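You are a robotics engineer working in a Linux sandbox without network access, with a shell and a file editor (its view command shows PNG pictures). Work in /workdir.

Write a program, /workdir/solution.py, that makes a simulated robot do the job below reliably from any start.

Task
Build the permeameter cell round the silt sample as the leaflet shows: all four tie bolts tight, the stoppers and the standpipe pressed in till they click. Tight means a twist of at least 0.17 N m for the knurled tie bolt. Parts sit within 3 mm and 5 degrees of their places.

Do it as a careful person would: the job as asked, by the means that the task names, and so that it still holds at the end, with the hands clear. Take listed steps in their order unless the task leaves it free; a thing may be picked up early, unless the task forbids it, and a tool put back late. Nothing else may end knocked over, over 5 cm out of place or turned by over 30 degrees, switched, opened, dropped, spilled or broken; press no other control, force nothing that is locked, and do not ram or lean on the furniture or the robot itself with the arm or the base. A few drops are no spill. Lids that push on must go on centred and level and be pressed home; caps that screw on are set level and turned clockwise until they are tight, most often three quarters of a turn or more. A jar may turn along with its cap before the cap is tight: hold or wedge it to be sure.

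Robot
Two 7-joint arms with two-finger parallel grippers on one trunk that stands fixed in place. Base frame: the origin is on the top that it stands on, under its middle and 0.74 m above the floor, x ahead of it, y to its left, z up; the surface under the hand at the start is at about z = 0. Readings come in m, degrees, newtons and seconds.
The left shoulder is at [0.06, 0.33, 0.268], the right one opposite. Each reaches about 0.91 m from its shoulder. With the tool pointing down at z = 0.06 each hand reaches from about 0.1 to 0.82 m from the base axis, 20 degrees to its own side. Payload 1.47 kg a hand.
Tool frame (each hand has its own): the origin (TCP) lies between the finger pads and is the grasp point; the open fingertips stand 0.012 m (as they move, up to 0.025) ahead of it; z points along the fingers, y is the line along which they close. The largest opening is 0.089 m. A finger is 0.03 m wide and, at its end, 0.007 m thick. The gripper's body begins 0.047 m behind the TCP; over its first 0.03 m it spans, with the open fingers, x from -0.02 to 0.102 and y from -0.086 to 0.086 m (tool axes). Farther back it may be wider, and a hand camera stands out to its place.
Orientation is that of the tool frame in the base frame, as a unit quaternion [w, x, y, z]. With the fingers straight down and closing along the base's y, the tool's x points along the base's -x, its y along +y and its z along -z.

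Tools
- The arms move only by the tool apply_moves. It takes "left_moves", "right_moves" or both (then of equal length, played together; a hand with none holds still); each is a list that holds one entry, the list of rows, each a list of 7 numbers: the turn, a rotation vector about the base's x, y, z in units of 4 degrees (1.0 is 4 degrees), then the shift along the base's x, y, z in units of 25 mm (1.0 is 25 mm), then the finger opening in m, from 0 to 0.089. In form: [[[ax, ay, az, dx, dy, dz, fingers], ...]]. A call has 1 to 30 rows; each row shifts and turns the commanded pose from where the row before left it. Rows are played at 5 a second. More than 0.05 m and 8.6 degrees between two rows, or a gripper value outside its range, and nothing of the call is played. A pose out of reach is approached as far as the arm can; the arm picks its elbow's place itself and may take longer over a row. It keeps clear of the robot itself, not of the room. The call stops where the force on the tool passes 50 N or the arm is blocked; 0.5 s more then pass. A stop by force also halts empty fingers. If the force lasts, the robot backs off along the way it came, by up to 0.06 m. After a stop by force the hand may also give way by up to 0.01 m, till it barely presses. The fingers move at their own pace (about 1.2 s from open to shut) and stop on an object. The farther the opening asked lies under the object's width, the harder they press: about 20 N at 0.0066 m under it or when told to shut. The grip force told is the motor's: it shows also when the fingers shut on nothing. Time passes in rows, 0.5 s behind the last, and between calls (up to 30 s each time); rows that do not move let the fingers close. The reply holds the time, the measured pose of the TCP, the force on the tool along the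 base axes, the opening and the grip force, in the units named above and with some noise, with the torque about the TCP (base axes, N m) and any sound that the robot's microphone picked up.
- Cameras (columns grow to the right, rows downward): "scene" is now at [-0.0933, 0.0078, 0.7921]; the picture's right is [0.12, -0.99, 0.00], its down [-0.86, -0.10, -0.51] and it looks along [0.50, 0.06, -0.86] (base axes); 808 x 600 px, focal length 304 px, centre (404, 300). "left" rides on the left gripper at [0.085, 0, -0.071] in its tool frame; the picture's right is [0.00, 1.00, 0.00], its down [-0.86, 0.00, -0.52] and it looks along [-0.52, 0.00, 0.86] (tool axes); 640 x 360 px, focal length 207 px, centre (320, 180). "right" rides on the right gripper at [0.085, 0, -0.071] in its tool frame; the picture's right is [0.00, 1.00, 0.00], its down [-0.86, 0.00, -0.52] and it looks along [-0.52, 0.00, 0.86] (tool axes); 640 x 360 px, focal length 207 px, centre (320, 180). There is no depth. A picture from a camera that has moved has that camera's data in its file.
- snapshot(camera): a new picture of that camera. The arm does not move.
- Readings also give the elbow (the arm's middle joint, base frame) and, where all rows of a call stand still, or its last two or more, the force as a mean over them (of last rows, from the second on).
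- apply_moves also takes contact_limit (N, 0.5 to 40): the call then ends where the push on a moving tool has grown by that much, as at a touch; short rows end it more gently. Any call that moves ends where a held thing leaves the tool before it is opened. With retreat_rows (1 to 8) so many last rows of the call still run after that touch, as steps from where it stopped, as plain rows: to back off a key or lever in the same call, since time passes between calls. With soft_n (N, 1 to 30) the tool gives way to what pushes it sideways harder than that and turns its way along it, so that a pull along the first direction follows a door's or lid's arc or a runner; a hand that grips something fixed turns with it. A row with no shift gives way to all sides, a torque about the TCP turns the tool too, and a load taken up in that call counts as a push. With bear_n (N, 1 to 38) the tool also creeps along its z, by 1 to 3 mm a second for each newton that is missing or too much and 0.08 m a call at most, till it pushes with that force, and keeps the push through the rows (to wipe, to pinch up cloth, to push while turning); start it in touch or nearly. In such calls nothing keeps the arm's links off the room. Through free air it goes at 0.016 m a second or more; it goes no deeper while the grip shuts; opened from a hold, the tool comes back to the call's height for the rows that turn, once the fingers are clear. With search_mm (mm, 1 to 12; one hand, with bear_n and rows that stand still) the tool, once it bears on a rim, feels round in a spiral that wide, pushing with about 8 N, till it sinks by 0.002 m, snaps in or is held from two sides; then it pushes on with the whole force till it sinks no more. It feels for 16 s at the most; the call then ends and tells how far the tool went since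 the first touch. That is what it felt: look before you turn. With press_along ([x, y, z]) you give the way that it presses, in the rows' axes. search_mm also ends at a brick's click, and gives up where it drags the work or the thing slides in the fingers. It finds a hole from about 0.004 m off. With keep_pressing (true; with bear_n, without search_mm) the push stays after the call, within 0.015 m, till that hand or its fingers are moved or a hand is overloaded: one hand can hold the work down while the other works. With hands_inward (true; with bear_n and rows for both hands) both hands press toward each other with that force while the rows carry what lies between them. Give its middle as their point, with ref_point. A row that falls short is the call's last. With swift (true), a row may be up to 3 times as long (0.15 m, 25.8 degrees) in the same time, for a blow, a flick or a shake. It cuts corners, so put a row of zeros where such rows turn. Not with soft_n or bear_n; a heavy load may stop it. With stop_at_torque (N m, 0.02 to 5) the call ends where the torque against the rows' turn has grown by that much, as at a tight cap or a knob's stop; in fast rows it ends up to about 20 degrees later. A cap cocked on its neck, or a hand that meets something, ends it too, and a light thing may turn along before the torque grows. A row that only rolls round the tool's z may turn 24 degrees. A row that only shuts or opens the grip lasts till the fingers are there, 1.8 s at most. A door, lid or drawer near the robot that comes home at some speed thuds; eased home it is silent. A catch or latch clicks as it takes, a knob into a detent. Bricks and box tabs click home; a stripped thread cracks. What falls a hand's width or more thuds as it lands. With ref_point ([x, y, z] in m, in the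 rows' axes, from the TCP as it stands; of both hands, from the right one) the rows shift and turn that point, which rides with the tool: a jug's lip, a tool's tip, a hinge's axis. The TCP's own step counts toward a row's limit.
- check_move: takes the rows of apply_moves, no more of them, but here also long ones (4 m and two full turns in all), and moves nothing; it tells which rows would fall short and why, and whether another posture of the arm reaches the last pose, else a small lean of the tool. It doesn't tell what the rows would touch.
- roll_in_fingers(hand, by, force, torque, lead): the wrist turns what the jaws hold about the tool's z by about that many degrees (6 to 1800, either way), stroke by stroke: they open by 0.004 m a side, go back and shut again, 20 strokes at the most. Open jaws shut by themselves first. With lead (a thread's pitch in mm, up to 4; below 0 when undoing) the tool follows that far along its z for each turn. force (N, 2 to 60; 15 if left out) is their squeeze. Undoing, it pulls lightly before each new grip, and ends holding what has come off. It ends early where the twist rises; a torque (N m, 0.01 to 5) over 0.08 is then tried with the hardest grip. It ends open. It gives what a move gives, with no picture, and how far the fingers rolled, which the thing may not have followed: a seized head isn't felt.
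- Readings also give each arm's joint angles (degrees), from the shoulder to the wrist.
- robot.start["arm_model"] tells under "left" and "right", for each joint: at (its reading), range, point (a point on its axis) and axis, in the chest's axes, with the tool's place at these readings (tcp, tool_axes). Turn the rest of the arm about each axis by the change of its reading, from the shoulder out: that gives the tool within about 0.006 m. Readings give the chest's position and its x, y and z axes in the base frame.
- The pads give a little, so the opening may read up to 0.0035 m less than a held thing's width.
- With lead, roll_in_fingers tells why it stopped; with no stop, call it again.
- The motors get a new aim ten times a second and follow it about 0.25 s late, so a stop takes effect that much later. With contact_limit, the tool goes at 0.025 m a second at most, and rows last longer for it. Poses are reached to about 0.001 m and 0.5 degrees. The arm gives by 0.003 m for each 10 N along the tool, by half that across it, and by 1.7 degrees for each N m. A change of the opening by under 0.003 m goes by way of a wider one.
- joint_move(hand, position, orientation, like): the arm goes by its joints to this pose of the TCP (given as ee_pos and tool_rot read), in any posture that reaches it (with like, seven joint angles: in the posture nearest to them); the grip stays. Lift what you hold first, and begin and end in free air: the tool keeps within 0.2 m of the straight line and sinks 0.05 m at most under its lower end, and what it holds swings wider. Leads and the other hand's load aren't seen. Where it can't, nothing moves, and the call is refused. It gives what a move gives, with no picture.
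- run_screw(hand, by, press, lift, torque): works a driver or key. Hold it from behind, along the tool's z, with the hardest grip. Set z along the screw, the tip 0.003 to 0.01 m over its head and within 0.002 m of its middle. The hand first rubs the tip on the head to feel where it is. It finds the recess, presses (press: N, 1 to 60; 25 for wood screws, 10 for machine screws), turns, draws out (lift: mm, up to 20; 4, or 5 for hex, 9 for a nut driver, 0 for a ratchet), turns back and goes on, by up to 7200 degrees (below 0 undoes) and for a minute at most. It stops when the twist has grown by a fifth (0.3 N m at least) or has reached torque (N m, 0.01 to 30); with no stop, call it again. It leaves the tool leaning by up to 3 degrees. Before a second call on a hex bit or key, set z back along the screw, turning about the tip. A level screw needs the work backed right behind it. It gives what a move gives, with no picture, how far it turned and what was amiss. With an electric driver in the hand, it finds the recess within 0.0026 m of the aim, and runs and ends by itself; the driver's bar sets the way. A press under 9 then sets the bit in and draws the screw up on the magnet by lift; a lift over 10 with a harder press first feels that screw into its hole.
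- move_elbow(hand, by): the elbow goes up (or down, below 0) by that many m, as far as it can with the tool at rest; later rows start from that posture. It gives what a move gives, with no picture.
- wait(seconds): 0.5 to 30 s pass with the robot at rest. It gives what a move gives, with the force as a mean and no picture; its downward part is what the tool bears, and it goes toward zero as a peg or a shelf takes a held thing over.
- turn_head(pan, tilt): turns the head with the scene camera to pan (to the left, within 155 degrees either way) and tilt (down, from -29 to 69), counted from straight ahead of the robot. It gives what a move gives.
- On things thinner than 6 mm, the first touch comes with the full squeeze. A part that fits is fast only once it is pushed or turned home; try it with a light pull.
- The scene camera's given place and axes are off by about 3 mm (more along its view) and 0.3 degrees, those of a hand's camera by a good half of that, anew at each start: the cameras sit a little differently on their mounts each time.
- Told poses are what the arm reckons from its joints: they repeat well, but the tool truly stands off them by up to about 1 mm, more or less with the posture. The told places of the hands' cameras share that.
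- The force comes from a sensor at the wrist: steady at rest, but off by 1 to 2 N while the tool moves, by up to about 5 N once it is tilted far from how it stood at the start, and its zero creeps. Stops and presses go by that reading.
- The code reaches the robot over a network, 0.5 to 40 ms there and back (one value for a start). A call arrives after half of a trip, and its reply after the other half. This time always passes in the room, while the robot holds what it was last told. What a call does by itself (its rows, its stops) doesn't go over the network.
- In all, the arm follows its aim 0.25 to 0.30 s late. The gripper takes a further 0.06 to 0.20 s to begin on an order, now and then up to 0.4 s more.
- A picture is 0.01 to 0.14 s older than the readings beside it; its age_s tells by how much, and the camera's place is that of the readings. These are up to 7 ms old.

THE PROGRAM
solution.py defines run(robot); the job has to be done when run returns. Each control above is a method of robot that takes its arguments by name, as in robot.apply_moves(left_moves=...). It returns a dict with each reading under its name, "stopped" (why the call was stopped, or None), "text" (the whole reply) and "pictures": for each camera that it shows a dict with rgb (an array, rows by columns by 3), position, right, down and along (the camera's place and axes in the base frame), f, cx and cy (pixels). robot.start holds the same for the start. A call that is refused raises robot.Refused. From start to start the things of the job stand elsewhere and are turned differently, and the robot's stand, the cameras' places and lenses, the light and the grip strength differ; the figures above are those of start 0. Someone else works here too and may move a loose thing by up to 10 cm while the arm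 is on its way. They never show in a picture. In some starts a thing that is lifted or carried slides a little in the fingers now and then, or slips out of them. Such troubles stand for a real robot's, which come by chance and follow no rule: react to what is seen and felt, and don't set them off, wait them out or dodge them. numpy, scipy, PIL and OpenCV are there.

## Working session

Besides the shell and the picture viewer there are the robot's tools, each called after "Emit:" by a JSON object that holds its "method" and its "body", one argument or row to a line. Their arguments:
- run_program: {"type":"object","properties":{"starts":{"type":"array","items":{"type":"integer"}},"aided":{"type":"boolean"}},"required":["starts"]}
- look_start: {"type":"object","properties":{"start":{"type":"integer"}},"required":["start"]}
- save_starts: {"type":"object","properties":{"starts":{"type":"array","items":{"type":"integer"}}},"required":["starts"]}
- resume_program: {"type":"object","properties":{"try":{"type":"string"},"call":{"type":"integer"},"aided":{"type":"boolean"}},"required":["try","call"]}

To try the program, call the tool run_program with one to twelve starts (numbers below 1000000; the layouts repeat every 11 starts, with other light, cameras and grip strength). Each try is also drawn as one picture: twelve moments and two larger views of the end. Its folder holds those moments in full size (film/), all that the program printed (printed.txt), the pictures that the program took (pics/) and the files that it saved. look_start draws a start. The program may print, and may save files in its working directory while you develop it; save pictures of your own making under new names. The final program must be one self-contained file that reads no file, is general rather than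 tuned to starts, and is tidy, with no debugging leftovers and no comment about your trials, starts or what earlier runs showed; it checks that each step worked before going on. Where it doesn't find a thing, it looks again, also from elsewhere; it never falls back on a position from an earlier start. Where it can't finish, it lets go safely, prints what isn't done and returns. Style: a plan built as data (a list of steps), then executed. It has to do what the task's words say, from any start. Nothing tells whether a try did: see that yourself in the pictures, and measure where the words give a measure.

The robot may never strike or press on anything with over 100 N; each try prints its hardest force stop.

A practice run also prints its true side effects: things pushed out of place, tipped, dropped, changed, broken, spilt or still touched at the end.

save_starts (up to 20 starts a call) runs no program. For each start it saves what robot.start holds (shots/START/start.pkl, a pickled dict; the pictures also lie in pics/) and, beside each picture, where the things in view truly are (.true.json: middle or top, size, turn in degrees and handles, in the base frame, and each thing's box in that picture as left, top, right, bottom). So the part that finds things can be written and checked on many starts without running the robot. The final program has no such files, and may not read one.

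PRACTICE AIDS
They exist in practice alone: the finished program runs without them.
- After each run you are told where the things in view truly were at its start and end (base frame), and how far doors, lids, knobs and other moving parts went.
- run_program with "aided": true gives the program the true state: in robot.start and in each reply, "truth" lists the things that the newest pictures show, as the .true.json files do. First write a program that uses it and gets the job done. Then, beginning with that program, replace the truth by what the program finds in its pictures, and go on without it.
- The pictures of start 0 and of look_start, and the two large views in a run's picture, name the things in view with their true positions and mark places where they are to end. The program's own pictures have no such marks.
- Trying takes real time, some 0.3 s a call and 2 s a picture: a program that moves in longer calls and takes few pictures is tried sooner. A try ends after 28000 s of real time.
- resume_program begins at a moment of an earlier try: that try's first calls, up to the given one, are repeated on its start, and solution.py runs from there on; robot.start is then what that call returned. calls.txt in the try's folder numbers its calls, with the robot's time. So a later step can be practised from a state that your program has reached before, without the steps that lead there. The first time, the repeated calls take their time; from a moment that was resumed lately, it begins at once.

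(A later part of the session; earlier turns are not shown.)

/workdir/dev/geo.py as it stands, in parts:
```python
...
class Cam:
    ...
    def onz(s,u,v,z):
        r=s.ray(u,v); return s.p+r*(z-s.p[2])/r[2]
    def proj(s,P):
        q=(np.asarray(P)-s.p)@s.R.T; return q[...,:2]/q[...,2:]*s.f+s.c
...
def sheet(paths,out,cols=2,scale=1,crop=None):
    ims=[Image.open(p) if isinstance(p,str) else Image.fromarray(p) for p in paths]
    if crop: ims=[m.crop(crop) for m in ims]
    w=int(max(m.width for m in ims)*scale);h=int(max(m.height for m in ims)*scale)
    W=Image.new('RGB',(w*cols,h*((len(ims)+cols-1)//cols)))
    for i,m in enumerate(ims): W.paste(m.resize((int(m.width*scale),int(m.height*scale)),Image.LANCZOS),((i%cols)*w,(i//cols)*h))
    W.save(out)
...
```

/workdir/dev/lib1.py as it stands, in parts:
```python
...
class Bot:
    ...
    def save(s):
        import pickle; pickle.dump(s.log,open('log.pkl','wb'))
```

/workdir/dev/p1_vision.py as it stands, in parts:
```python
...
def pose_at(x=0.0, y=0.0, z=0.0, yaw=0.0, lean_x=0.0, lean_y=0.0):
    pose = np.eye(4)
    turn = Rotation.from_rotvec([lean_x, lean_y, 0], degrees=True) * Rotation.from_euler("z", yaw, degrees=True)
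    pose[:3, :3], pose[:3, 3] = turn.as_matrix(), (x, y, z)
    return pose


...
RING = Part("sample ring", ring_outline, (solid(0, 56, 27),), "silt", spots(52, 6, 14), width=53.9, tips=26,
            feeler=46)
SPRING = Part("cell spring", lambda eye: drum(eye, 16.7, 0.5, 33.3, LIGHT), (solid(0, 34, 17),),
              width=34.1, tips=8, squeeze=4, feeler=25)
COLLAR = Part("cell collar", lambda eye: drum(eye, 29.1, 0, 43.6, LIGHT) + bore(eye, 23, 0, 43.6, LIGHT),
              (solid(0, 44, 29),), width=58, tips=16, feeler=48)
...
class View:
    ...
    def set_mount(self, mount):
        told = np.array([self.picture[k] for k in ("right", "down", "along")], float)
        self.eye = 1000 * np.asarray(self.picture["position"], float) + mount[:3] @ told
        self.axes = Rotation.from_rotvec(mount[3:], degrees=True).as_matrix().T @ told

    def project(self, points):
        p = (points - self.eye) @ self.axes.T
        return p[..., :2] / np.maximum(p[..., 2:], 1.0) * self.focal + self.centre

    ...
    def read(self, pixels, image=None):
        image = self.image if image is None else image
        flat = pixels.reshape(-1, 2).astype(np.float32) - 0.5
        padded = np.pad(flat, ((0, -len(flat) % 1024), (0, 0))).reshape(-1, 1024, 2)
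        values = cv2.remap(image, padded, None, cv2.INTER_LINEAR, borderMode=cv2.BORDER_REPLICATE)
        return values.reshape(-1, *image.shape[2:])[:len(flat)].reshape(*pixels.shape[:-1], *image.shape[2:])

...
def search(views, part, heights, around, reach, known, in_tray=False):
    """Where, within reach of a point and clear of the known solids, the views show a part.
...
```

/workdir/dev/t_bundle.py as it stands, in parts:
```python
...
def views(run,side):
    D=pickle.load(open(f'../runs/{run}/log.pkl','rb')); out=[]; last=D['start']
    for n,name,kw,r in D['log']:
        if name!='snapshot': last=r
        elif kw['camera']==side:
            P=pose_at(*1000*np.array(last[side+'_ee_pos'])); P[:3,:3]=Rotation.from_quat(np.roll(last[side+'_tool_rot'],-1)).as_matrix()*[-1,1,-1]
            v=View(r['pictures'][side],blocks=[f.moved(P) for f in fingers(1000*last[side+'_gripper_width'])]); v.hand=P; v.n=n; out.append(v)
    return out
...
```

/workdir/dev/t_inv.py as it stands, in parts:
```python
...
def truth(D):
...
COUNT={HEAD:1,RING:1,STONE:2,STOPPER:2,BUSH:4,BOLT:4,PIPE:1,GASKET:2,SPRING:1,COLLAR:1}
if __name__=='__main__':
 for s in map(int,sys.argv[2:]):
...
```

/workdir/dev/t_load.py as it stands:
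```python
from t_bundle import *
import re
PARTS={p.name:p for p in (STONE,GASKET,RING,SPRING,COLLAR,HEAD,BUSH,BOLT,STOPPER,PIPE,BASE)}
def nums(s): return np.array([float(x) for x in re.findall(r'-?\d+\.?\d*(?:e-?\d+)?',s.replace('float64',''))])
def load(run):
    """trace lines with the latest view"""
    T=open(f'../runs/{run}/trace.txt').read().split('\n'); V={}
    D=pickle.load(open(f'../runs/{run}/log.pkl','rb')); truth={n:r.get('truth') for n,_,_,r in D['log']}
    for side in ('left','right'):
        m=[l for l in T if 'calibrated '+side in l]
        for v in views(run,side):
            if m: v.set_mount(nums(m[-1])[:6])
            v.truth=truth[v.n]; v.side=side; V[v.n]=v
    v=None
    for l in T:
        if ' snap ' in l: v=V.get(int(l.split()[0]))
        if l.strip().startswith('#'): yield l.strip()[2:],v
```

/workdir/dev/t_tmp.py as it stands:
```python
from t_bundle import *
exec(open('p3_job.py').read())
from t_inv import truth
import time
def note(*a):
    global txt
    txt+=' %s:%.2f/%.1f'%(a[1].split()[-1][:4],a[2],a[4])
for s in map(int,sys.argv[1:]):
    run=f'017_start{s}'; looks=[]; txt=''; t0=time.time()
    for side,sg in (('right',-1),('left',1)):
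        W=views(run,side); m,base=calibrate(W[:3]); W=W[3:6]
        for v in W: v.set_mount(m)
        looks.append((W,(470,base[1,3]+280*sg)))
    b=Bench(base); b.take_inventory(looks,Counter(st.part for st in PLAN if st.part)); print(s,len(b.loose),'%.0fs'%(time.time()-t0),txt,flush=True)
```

View /workdir/runs/019_start31/film.png

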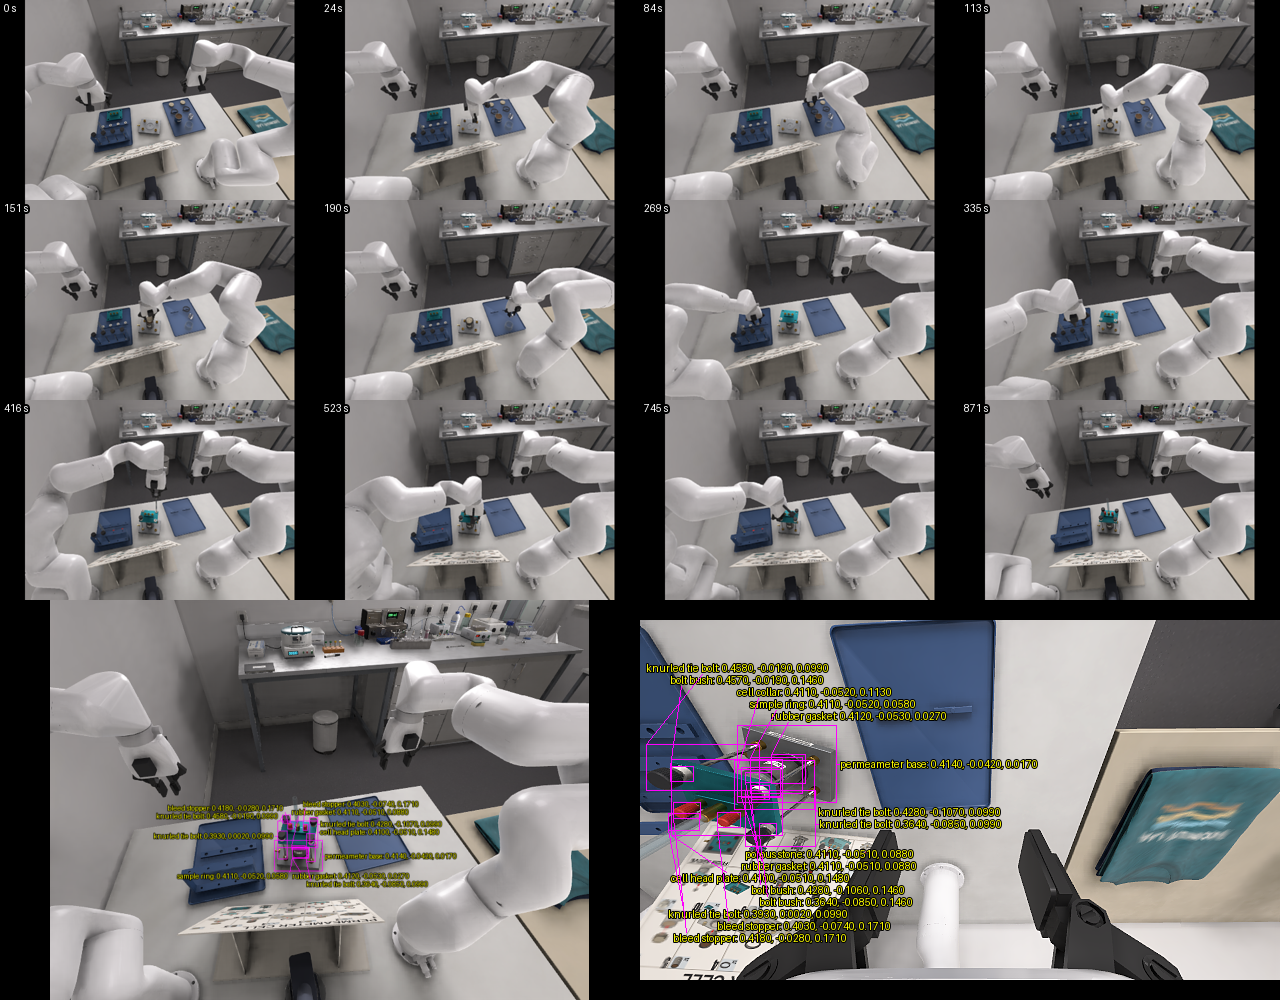

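```bash
cd /workdir; python3 - <<'E'
import json,glob,pickle,re,numpy as np
np.set_printoptions(precision=0,suppress=True,linewidth=200)
for s in range(11):
    seen={}
    for f in glob.glob(f'shots/{s}/pics/*.true.json'):
        d=json.load(open(f))
        for t in d['things']:
            seen[t['name']]=t
    print(s,{k:(v['centre'],v['size'],v['yaw'],v['tilt']) for k,v in seen.items() if k in('permeameter base',) or not any(w in k for w in 'stone gasket ring spring collar head bush bolt stopper pipe'.split())})
for run in sorted(glob.glob('runs/01[6-9]*')+glob.glob('runs/02*')):
    try: D=pickle.load(open(run+'/log.pkl','rb'))
    except Exception: continue
    last=None
    for n,name,kw,r in D['log']:
        m=re.search(r'the (left|right) ([a-z ]+) leant on something, up to (\d+)',r['text'])
        if m:
            s=m.group(1); e=1000*np.array(r[s+'_elbow'])
            if last is None or np.linalg.norm(e-last)>25: print(run[5:],n,m.groups(),1000*np.array(r[s+'_ee_pos']),np.array(r[s+'_joint angles']),e)
            last=e
E
```

```text
0 {'permeameter base': ([0.477, -0.078, 0.017], [0.172, 0.116, 0.033], 107.0, 0)}
1 {'permeameter base': ([0.515, -0.032, 0.017], [0.172, 0.116, 0.033], 64.0, 0)}
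2 {'permeameter base': ([0.511, -0.05, 0.017], [0.172, 0.116, 0.033], 60.0, 0)}
3 {'permeameter base': ([0.468, 0.097, 0.017], [0.172, 0.116, 0.033], 86.0, 0)}
4 {'permeameter base': ([0.405, -0.064, 0.017], [0.172, 0.116, 0.033], 85.0, 0)}
5 {'permeameter base': ([0.473, 0.179, 0.017], [0.172, 0.116, 0.033], 102.0, 0)}
6 {'permeameter base': ([0.492, 0.056, 0.017], [0.172, 0.116, 0.033], 57.0, 0)}
7 {'permeameter base': ([0.428, -0.027, 0.017], [0.172, 0.116, 0.033], 72.0, 0)}
8 {'permeameter base': ([0.453, -0.074, 0.017], [0.172, 0.116, 0.033], 71.0, 0)}
9 {'permeameter base': ([0.415, -0.042, 0.017], [0.172, 0.116, 0.033], 72.0, 0)}
10 {'permeameter base': ([0.444, 0.059, 0.017], [0.172, 0.116, 0.033], 83.0, 0)}
018_start27 331 ('left', 'upper arm', '9') [498. 217. 188.] [ -77.  -20.   86.  123.   23.   60. -130.] [ 90. 226. 545.]
018_start27 350 ('left', 'upper arm', '26') [500. 216. 184.] [ -80.  -31.   86.  122.   35.   64. -146.] [ 87. 175. 521.]
019_start22 262 ('left', 'upper arm', '17') [ 517. -104.  358.] [-128.  -53.  129.   20.   43.  113.   43.] [248. 154. 417.]
019_start23 198 ('right', 'upper arm', '30') [ 272. -205.  213.] [ 15. -48.  14. 157.  10.  70.  65.] [-121. -365.  502.]
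019_start30 301 ('left', 'upper arm', '4') [432. -28. 188.] [ -24.   55.   92.  106.  -56.   82. -129.] [300. 377. 437.]
019_start30 309 ('left', 'forearm', '50') [385. 156. 218.] [-80.  43. 120. 135. -38.  74. -36.] [136. 502. 499.]
019_start30 313 ('left', 'forearm', '34') [384. 162. 257.] [-87.  40. 128. 132. -32.  77. -36.] [110. 490. 514.]
019_start31 262 ('left', 'upper arm', '45') [ 429. -105.  188.] [  -6.   50.   79.   93.  -50.   79. -132.] [294. 301. 449.]
019_start31 268 ('left', 'upper arm', '21') [ 430. -106.  187.] [  -5.   52.   80.   92.  -52.   80. -143.] [299. 300. 442.]
019_start31 275 ('left', 'upper arm', '5') [364. 162. 217.] [-100.   33.  136.  140.  -25.   67.   41.] [ 73. 464. 533.]
019_start34 277 ('left', 'forearm', '23') [372. 239. 218.] [-119.   36.  141.  144.  -24.   68.   11.] [ 20. 469. 528.]
019_start35 266 ('left', 'forearm', '23') [398. 215. 216.] [-100.   37.  128.  138.  -31.   69.  -19.] [ 74. 485. 522.]
019_start38 389 ('left', 'upper arm', '7') [500. 218. 189.] [ -78.  -24.   86.  123.   28.   62. -128.] [ 88. 205. 537.]
019_start38 424 ('left', 'upper arm', '43') [500. 219. 182.] [ -82.  -37.   85.  122.   40.   68. -142.] [ 87. 152. 505.]
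020_start38 51 ('right', 'upper arm', '4') [601. 115. 200.] [ 42.  67. -18.  18.  17.  96.  36.] [ 285. -148.  337.]
```

View /workdir/runs/019_start31/film/09_523s.png

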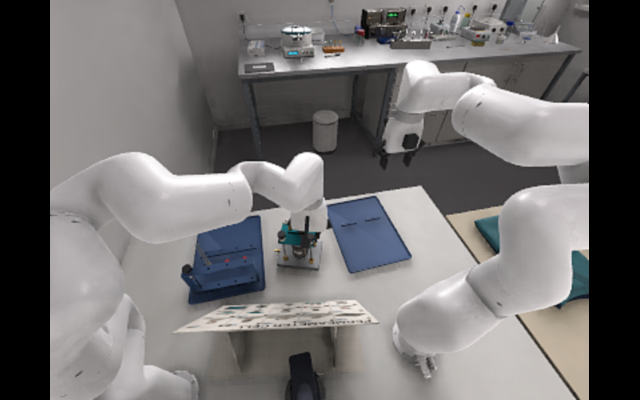

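```bash
cd /workdir/dev; python3 - <<'E'
from geo import *
sheet([f'../shots/{s}/pics/000_scene.png' for s in (0,3,5,6,8,9)],'/tmp/a.png',3,0.62)
E
```

```text
(no output)
```

View /tmp/a.png

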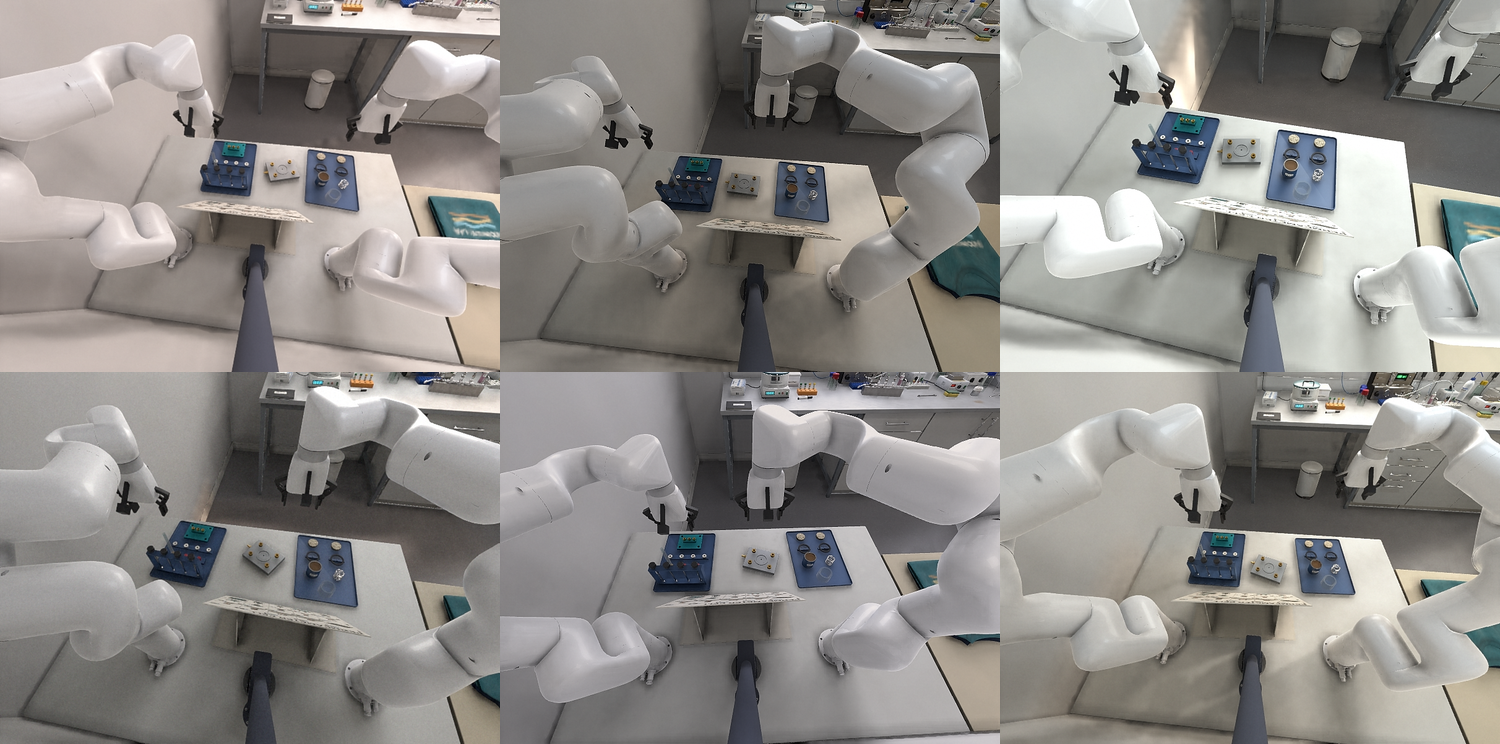

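```bash
cd /workdir/dev; python3 - <<'E'
from geo import *
import glob
P=sorted(glob.glob('../runs/019_start31/pics/*.png')); print([p.split('/')[-1] for p in P[:16]])
sheet(['../shots/9/pics/000_scene.png','../shots/9/pics/000_left.png','../shots/9/pics/000_right.png'],'/tmp/a.png',2,1)
E
```

```text
['000_left.png', '000_right.png', '000_scene.png', '006_right.png', '009_right.png', '012_right.png', '016_left.png', '018_left.png', '021_left.png', '023_left.png', '026_left.png', '028_left.png', '032_right.png', '034_right.png', '036_right.png', '039_right.png']
```

View /tmp/a.png

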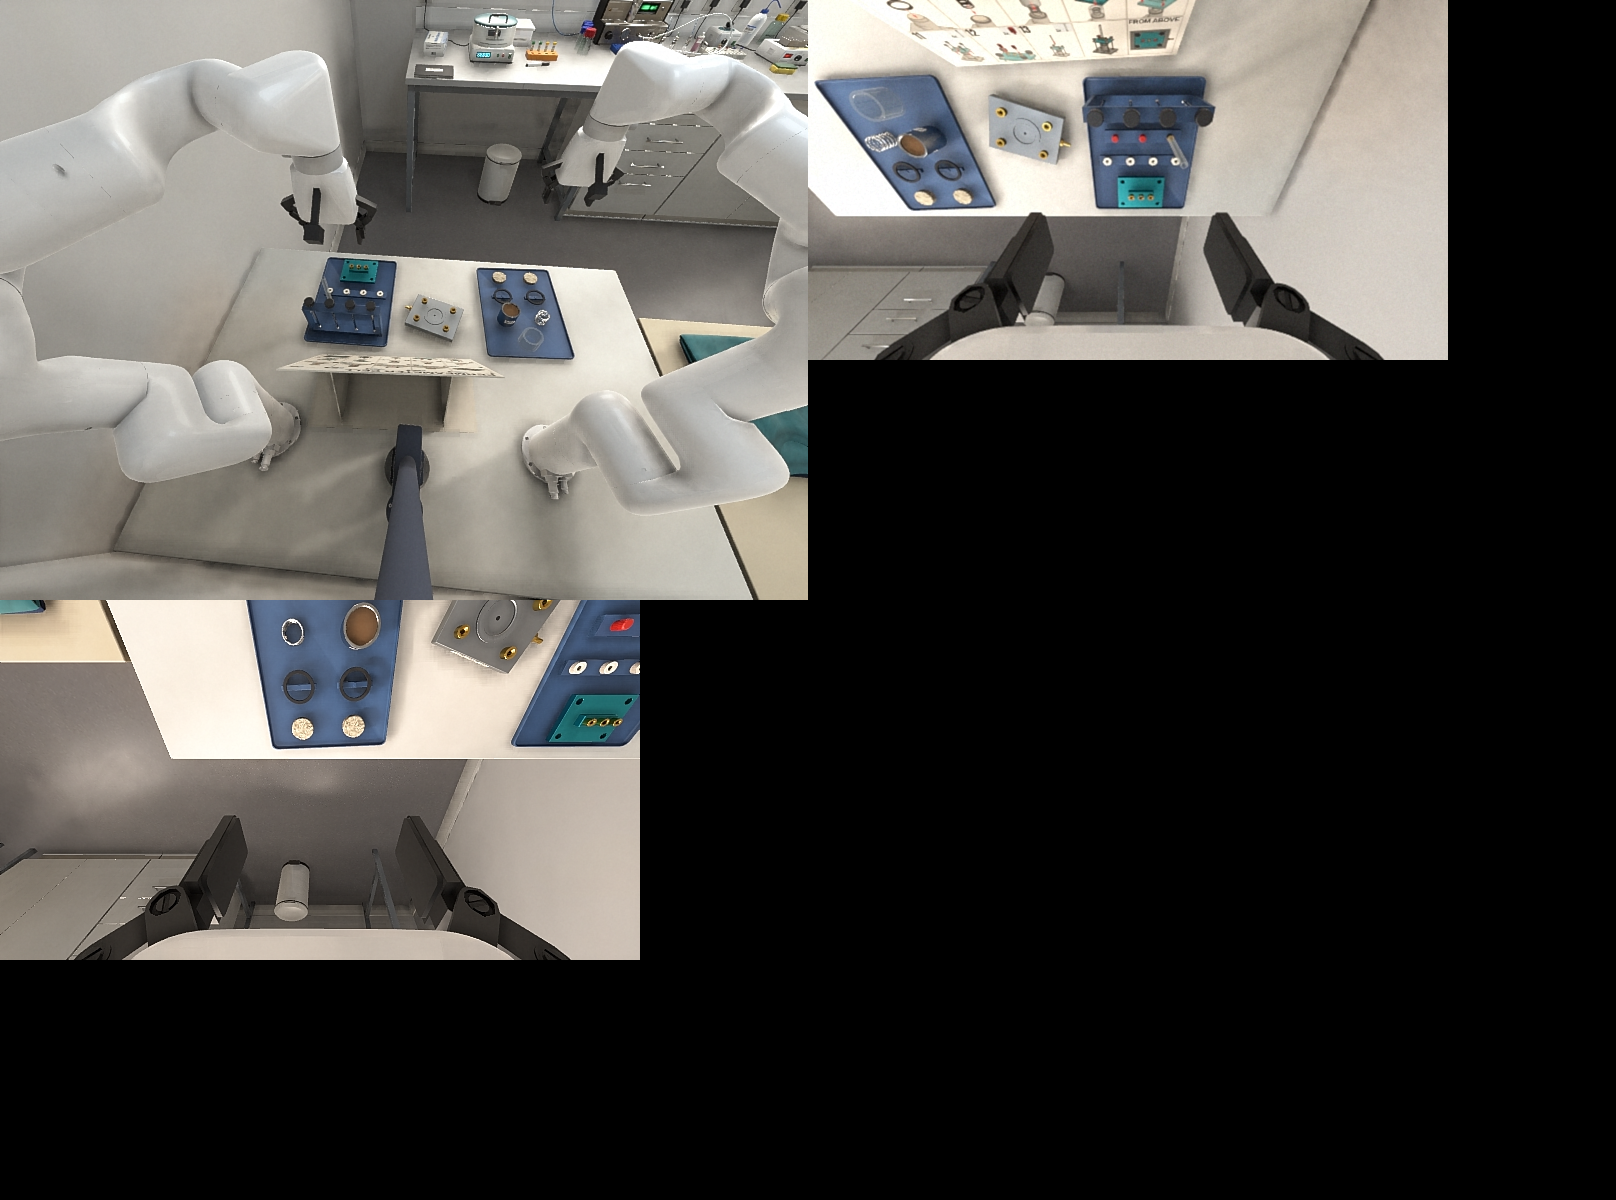

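```bash
cd /workdir/dev; python3 - <<'E'
from geo import *
np.set_printoptions(precision=3,suppress=True)
c=Cam('../shots/9/pics/000_scene'); a,b=c.onz(315,354,0.0),c.onz(470,359,0.0); print(a,b,np.linalg.norm(a-b))
for z in (.2,.25,.28,.3): a,b=c.onz(277,371,z),c.onz(505,377,z); print(z,a,b,np.linalg.norm(a-b))
print('wall',c.onz(255,251,0),c.onz(115,550,0),'far right',c.onz(615,272,0), 'back', c.onz(400,578,0))
E
grep -n "leaflet" -r ../runs/020_start39/*.txt | head -3; python3 - <<'E'
import pickle,glob
for run in ('019_start31','020_start39'):
    D=pickle.load(open(f'/workdir/runs/{run}/log.pkl','rb')); S=set()
    for n,name,kw,r in D['log']:
        for t in r.get('truth',[]):
            if not any(w in t['name'] for w in 'base stone gasket ring spring collar head bush bolt stopper pipe'.split()): S.add(str(t)[:200])
    print(list(S)[:5])
E
```

```text
[0.261 0.292 0.   ] [ 0.284 -0.15   0.   ] 0.4420851890631778
0.2 [0.129 0.289 0.2  ] [ 0.157 -0.181  0.2  ] 0.4702141215091982
0.25 [0.111 0.265 0.25 ] [ 0.136 -0.165  0.25 ] 0.43088540609357456
0.28 [0.1   0.251 0.28 ] [ 0.124 -0.156  0.28 ] 0.4072881768442002
0.3 [0.093 0.242 0.3  ] [ 0.116 -0.149  0.3  ] 0.39155669067795074
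wall [0.642 0.612 0.   ] [-0.2    0.588  0.   ] far right [ 0.651 -0.661  0.   ] back [-0.192  0.005  0.   ]
[]
[]
```

```bash
cd /workdir/dev; cat > t_drops.py <<'E'
from t_load import *
import ast,glob,os
def drops():
    out=[]
    for path in sorted(glob.glob('../runs/020_*')):
        run=os.path.basename(path); T=open(path+'/trace.txt').read().split('\n'); V={}
        D=pickle.load(open(path+'/log.pkl','rb')); truth={n:r.get('truth') for n,_,_,r in D['log']}
        for side in ('left','right'):
            m=[l for l in T if 'calibrated '+side in l]
            for v in views(run,side):
                v.set_mount(nums(m[-1])[:6]); v.truth=truth[v.n]; v.side=side; V[v.n]=v
        base=nums([l for l in T if 'calibrated' in l][-1])[6:]
        cur=None
        for l in T:
            if ' snap ' in l and cur is not None: cur['far' if 'true' not in cur else 'near'].append(V[int(l.split()[0])])
            if '# DROPPED' in l: cur=dict(run=run,part=next(p for n,p in PARTS.items() if n in l),far=[],near=[],mid=nums(l)[3:5],floor=nums(l)[0],base=pose_at(*base))
            if '# TRUE' in l: cur['true']=ast.literal_eval(l.split('TRUE')[1].strip())
            if '# LOOKED' in l: out.append(cur); cur=None
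    return out
if __name__=='__main__':
    from geo import sheet
    ims=[]
    for d in drops():
        t=d['true']; c=1000*np.array(t['centre'])
        if 3<t['tilt']<177:
            for v in (d['far'][0],(d['near'] or d['far'])[1]):
                u=v.project(c).astype(int); im=np.pad(np.asarray(v.picture['rgb']),((100,100),(100,100),(0,0)))
                u=np.clip(u,-40,[680,400]); h=55
                im=cv2.resize(im[u[1]+100-h:u[1]+100+h,u[0]+100-h:u[0]+100+h],(165,165),interpolation=cv2.INTER_CUBIC)
                cv2.putText(im,f"{d['run'][-2:]} {d['part'].name.split()[1]} {t['tilt']}",(2,12),0,0.45,(0,255,0),1); ims.append(im)
    sheet(ims,'/tmp/a.png',10)
E
python3 t_drops.py
```

```text
(no output)
```

View /tmp/a.png

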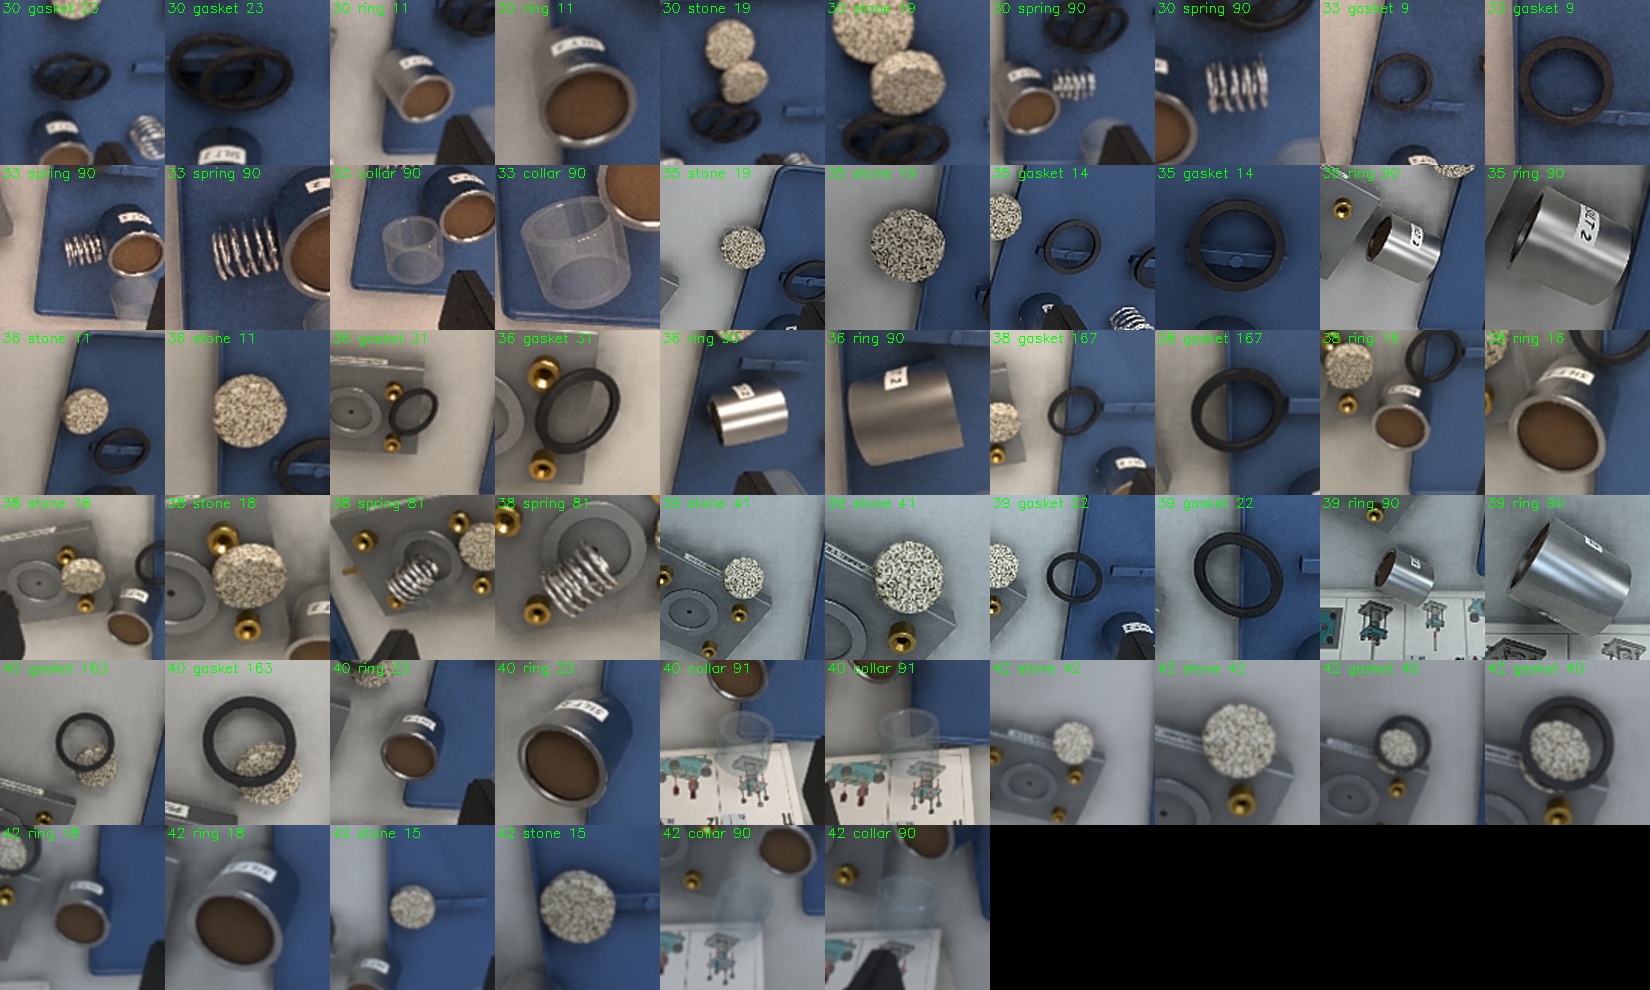

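```bash
cd /workdir/dev; python3 t_slip.py $(cd ../runs; ls -d 015* 016* 017* 018* 019*) 2>&1 | cut -c1-160 | head -60; ls /tmp/*.png /workdir/*.png /workdir/dev/*.png 2>/dev/null | head -30; cat > /tmp/r.py <<'E'
from t_drops import *
from geo import sheet
ims=[]
for d in drops():
    t=d['true']; c=1000*np.array(t['centre'])
    if d['part'] is RING and (t['tilt']>60 or d['run'][-2:]=='30'):
        print(d['run'],t)
        for v in d['far'][:2]+d['near']:
            u=v.project(c).astype(int); im=np.pad(np.asarray(v.picture['rgb']),((100,100),(100,100),(0,0))); h=65
            ims.append(cv2.resize(im[u[1]+100-h:u[1]+100+h,u[0]+100-h:u[0]+100+h],(300,300),interpolation=cv2.INTER_CUBIC))
sheet(ims,'/tmp/a.png',5)
E
PYTHONPATH=. python3 /tmp/r.py
```

```text
== 015_start4 
== 016_start4 
== 017_start11 
== 017_start12 
== 017_start13 
== 017_start14 
== 017_start15 
== 017_start16 
== 017_start17 
== 017_start18 
== 017_start19 
== 017_start20 
== 017_start21 
== 018_start22 
  DROP lift 2 call 56 rubber gasket row 8  of 16 at [ 520. -225.  107.] picked at [ 538. -286.   39.] 
== 018_start23 
  slide lift 3 call 71 sample ring [ 0.1  0.8 -2.9] tilt 1 
  slide lift 4 call 101 porous stone [-0.1 -0.2 -4.5] tilt 0 
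  DROP lift 5 call 193 rubber gasket row 3  of 3 at [ 533. -362.   64.] picked at [ 534. -361.   39.] 
  DROP lift 5 call 215 None row 1  of 1 at [ 534. -360.   40.] picked at [ 534. -361.   39.] 
  slide lift 8 call 277 cell collar [-0.2  0.  -7.1] tilt 0 
  slide lift 8 call 364 cell collar [ 0.3 -0.7 -2.8] tilt 0 
== 018_start27 
  slide lift 8 call 179 cell head plate [ 2.1 -1.6 -4.1] tilt 0 
== 018_start28 
  slide lift 1 call 38 porous stone [ 0.3 -1.  -4.2] tilt 0 
== 019_start22 
  slide lift 5 call 97 rubber gasket [-0.1  0.7 -2.1] tilt 2 
== 019_start23 
  DROP lift 6 call 118 cell spring row 8  of 17 at [ 452. -271.  151.] picked at [ 431. -358.   36.] 
== 019_start29 
  DROP lift 1 call 36 porous stone row 11 of 16 at [ 469. -104.  110.] picked at [ 588. -284.   30.] 
  DROP lift 8 call 179 cell collar row 8  of 17 at [ 354. -293.  191.] picked at [ 348. -320.   42.] 
== 019_start30 
== 019_start31 
== 019_start32 
== 019_start33 
  DROP lift 1 call 37 porous stone row 14 of 17 at [482. -92. 111.] picked at [ 592. -290.   30.] 
== 019_start34 
== 019_start35 
== 019_start36 
== 019_start37 
== 019_start38 
/tmp/a.png
/tmp/b.png
/tmp/c.png
/tmp/s1.png
/tmp/s2.png
/tmp/scenes.pngTraceback (most recent call last):
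  File "/tmp/r.py", line 1, in <module>
    from t_drops import *
  File "/workdir/dev/t_drops.py", line 1, in <module>
    from t_load import *
  File "/workdir/dev/t_load.py", line 1, in <module>
    from t_bundle import *
  File "/workdir/dev/t_bundle.py", line 2, in <module>
    exec(open('p1_vision.py').read()+open('p2_arm.py').read())
    ~~~~^^^^^^^^^^^^^^^^^^^^^^^^^^^^^^^^^^^^^^^^^^^^^^^^^^^^^^
  File "<string>", line 13, in <module>
ModuleNotFoundError: No module named 'cv2'
```

View /tmp/a.png

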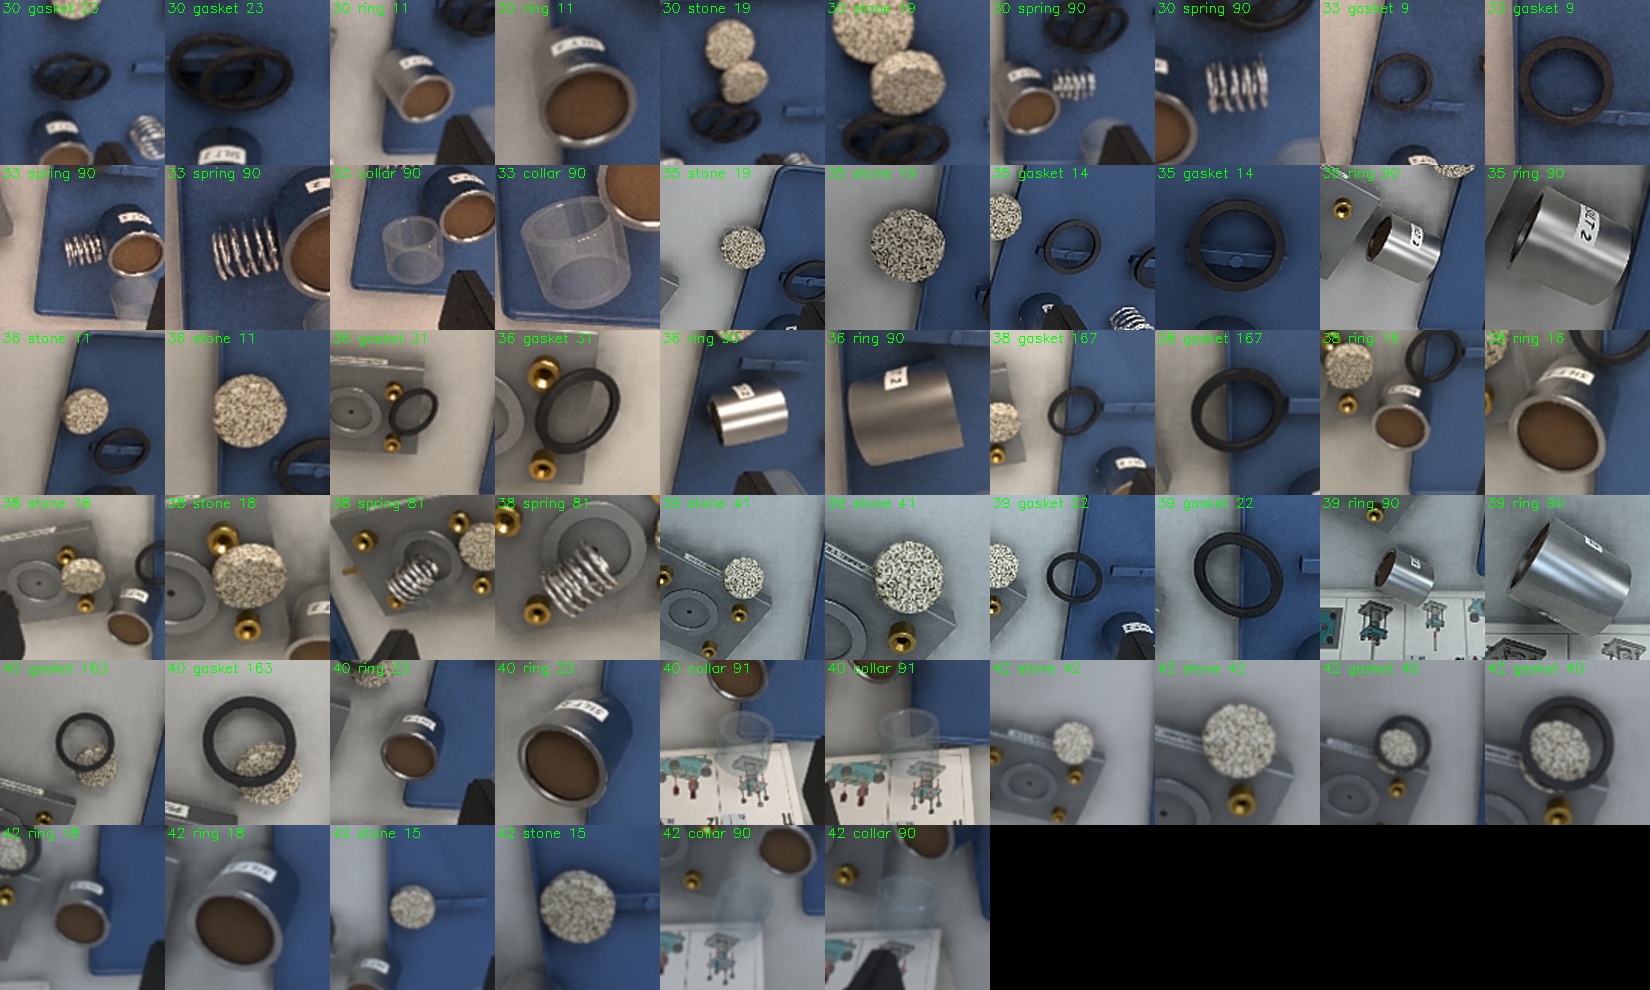

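```bash
cd /workdir/dev; cp /tmp/r.py t_tmp.py; python3 t_tmp.py | cut -c1-200; python3 - <<'E'
from geo import *
import glob
best=None
for f in glob.glob('../shots/*/pics/000_[lr]*.png')+glob.glob('../runs/01[0-4]*/pics/*[tl].png')+glob.glob('../runs/00*/pics/*t.png'):
    try: c=Cam(f[:-4])
    except Exception: continue
    P=np.array([[0.27,0.25,0.0],[0.28,-0.15,0],[0.12,0.25,.23],[0.13,-0.15,.23]]); q=(P-c.p)@c.R.T
    if (q[:,2]>0.05).all():
        u=c.proj(P); 
        if (u>-20).all() and (u<[660,380]).all():
            a=cv2.contourArea(u[[0,1,3,2]].astype(np.float32))
            if best is None or a>best[0]: best=(a,f)
print(best)
E
```

```text
020_start30 {'name': 'sample ring', 'centre': [0.435, -0.249, 0.037], 'size': [0.054, 0.054, 0.056], 'yaw': 91.0, 'tilt': 11, 'foot_top_z': [0.004, 0.07]}
020_start35 {'name': 'sample ring', 'centre': [0.467, -0.175, 0.027], 'size': [0.054, 0.054, 0.056], 'yaw': 151.0, 'tilt': 90, 'foot_top_z': [-0.008, 0.062]}
020_start36 {'name': 'sample ring', 'centre': [0.474, -0.121, 0.031], 'size': [0.054, 0.054, 0.056], 'yaw': 16.0, 'tilt': 90, 'foot_top_z': [0.001, 0.061]}
020_start39 {'name': 'sample ring', 'centre': [0.331, -0.001, 0.027], 'size': [0.054, 0.054, 0.056], 'yaw': -34.0, 'tilt': 90, 'foot_top_z': [-0.009, 0.063]}
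(186386.50671723235, '../runs/003_start0/pics/015_left.png')
```

View /tmp/a.png

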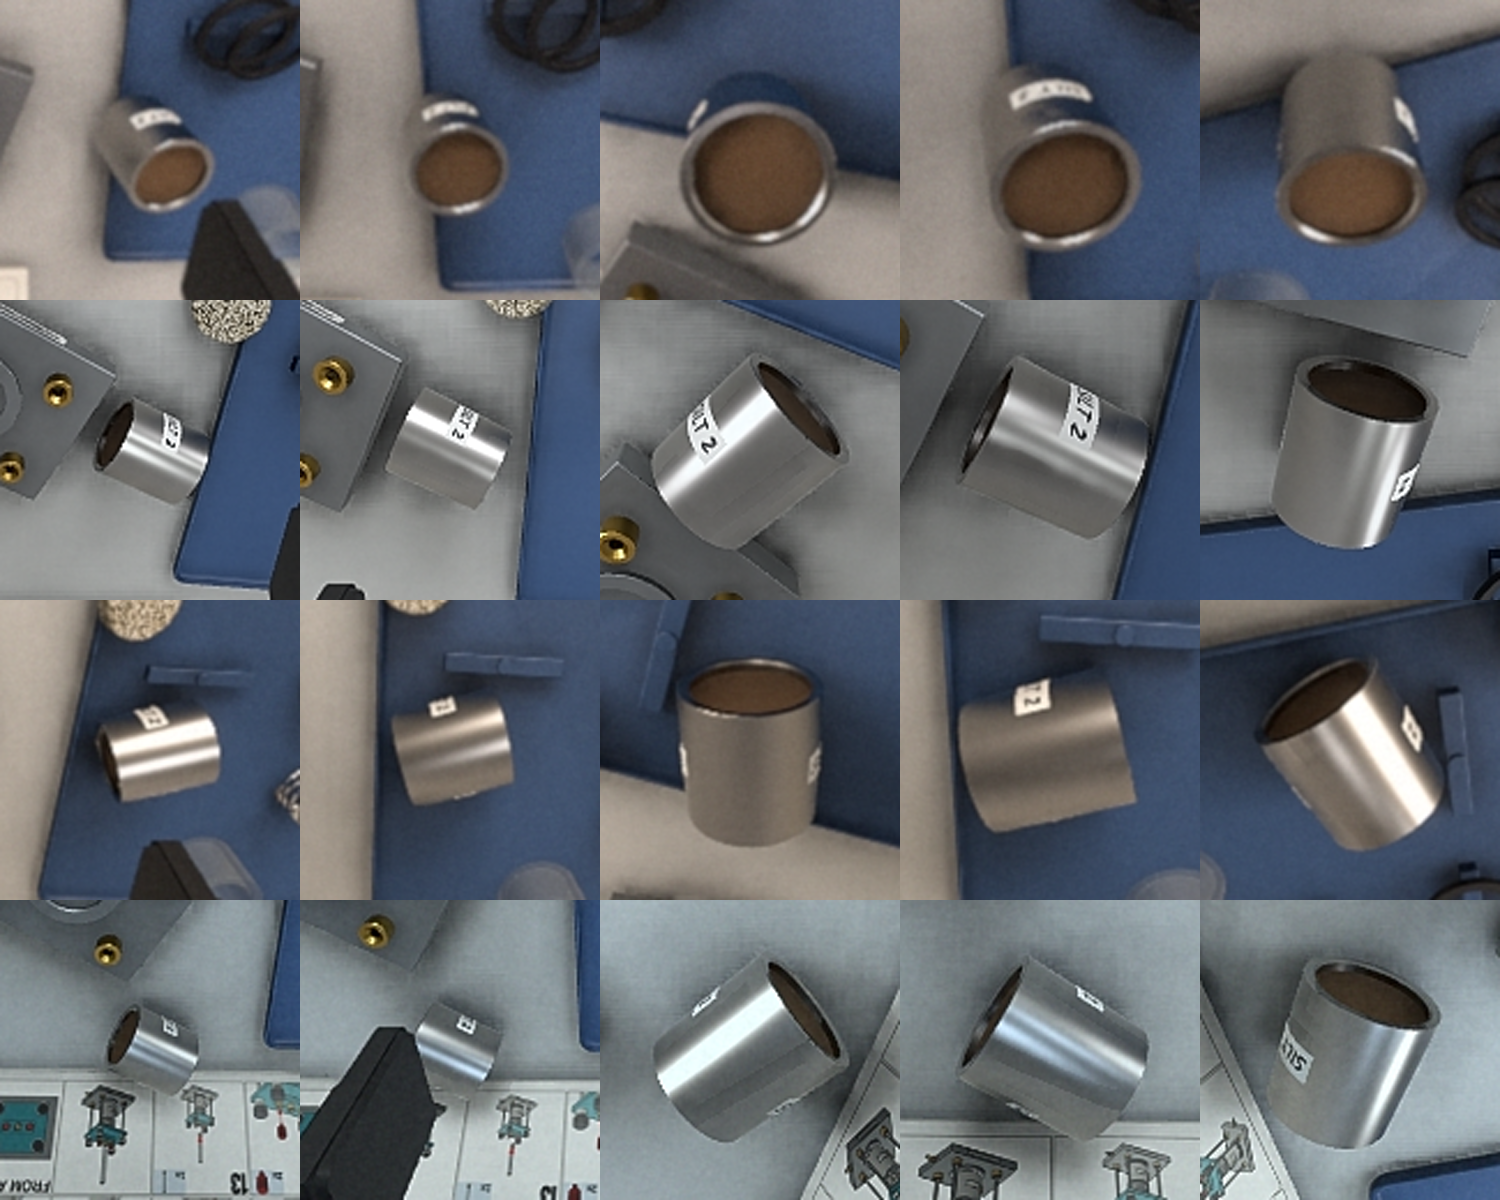

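```bash
cd /workdir/dev; python3 - <<'E'
from PIL import Image
Image.open('../runs/003_start0/pics/015_left.png').rotate(180).resize((1600,900),Image.LANCZOS).save('/tmp/b.png')
E
```

```text
(no output)
```

View /tmp/b.png

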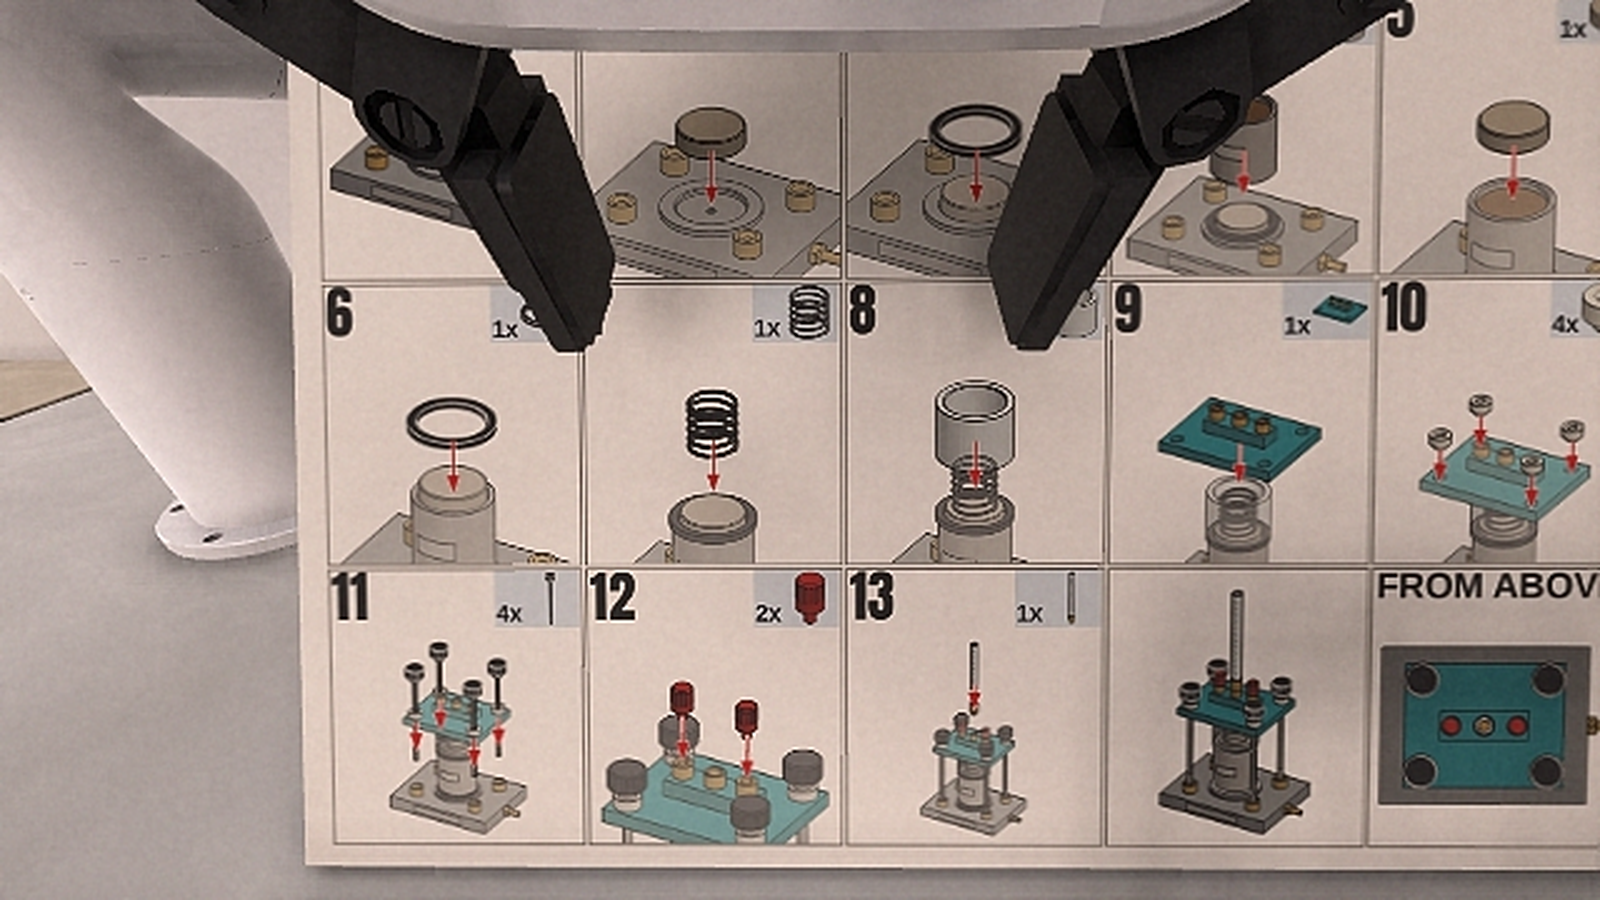

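```bash
cd /workdir/dev; nproc; cat > t_tmp.py <<'E'
from t_drops import *
from geo import sheet
ims=[]
for d in drops():
    t=d['true']; c=1000*np.array(t['centre'])
    if d['part'] is COLLAR or d['part'] is SPRING and d['run'][-2:] in ('36',):
        for v in (d['far']+d['near'])[-3:]:
            u=np.clip(v.project(c).astype(int),0,[640,360]); im=np.pad(np.asarray(v.picture['rgb']),((100,100),(100,100),(0,0))); h=60
            im=cv2.resize(im[u[1]+100-h:u[1]+100+h,u[0]+100-h:u[0]+100+h],(250,250),interpolation=cv2.INTER_CUBIC)
            cv2.putText(im,f"{d['run'][-2:]} {c} {t['tilt']}",(2,12),0,0.45,(0,255,0),1); ims.append(im)
sheet(ims,'/tmp/a.png',6)
E
python3 t_tmp.py
```

```text
2
```

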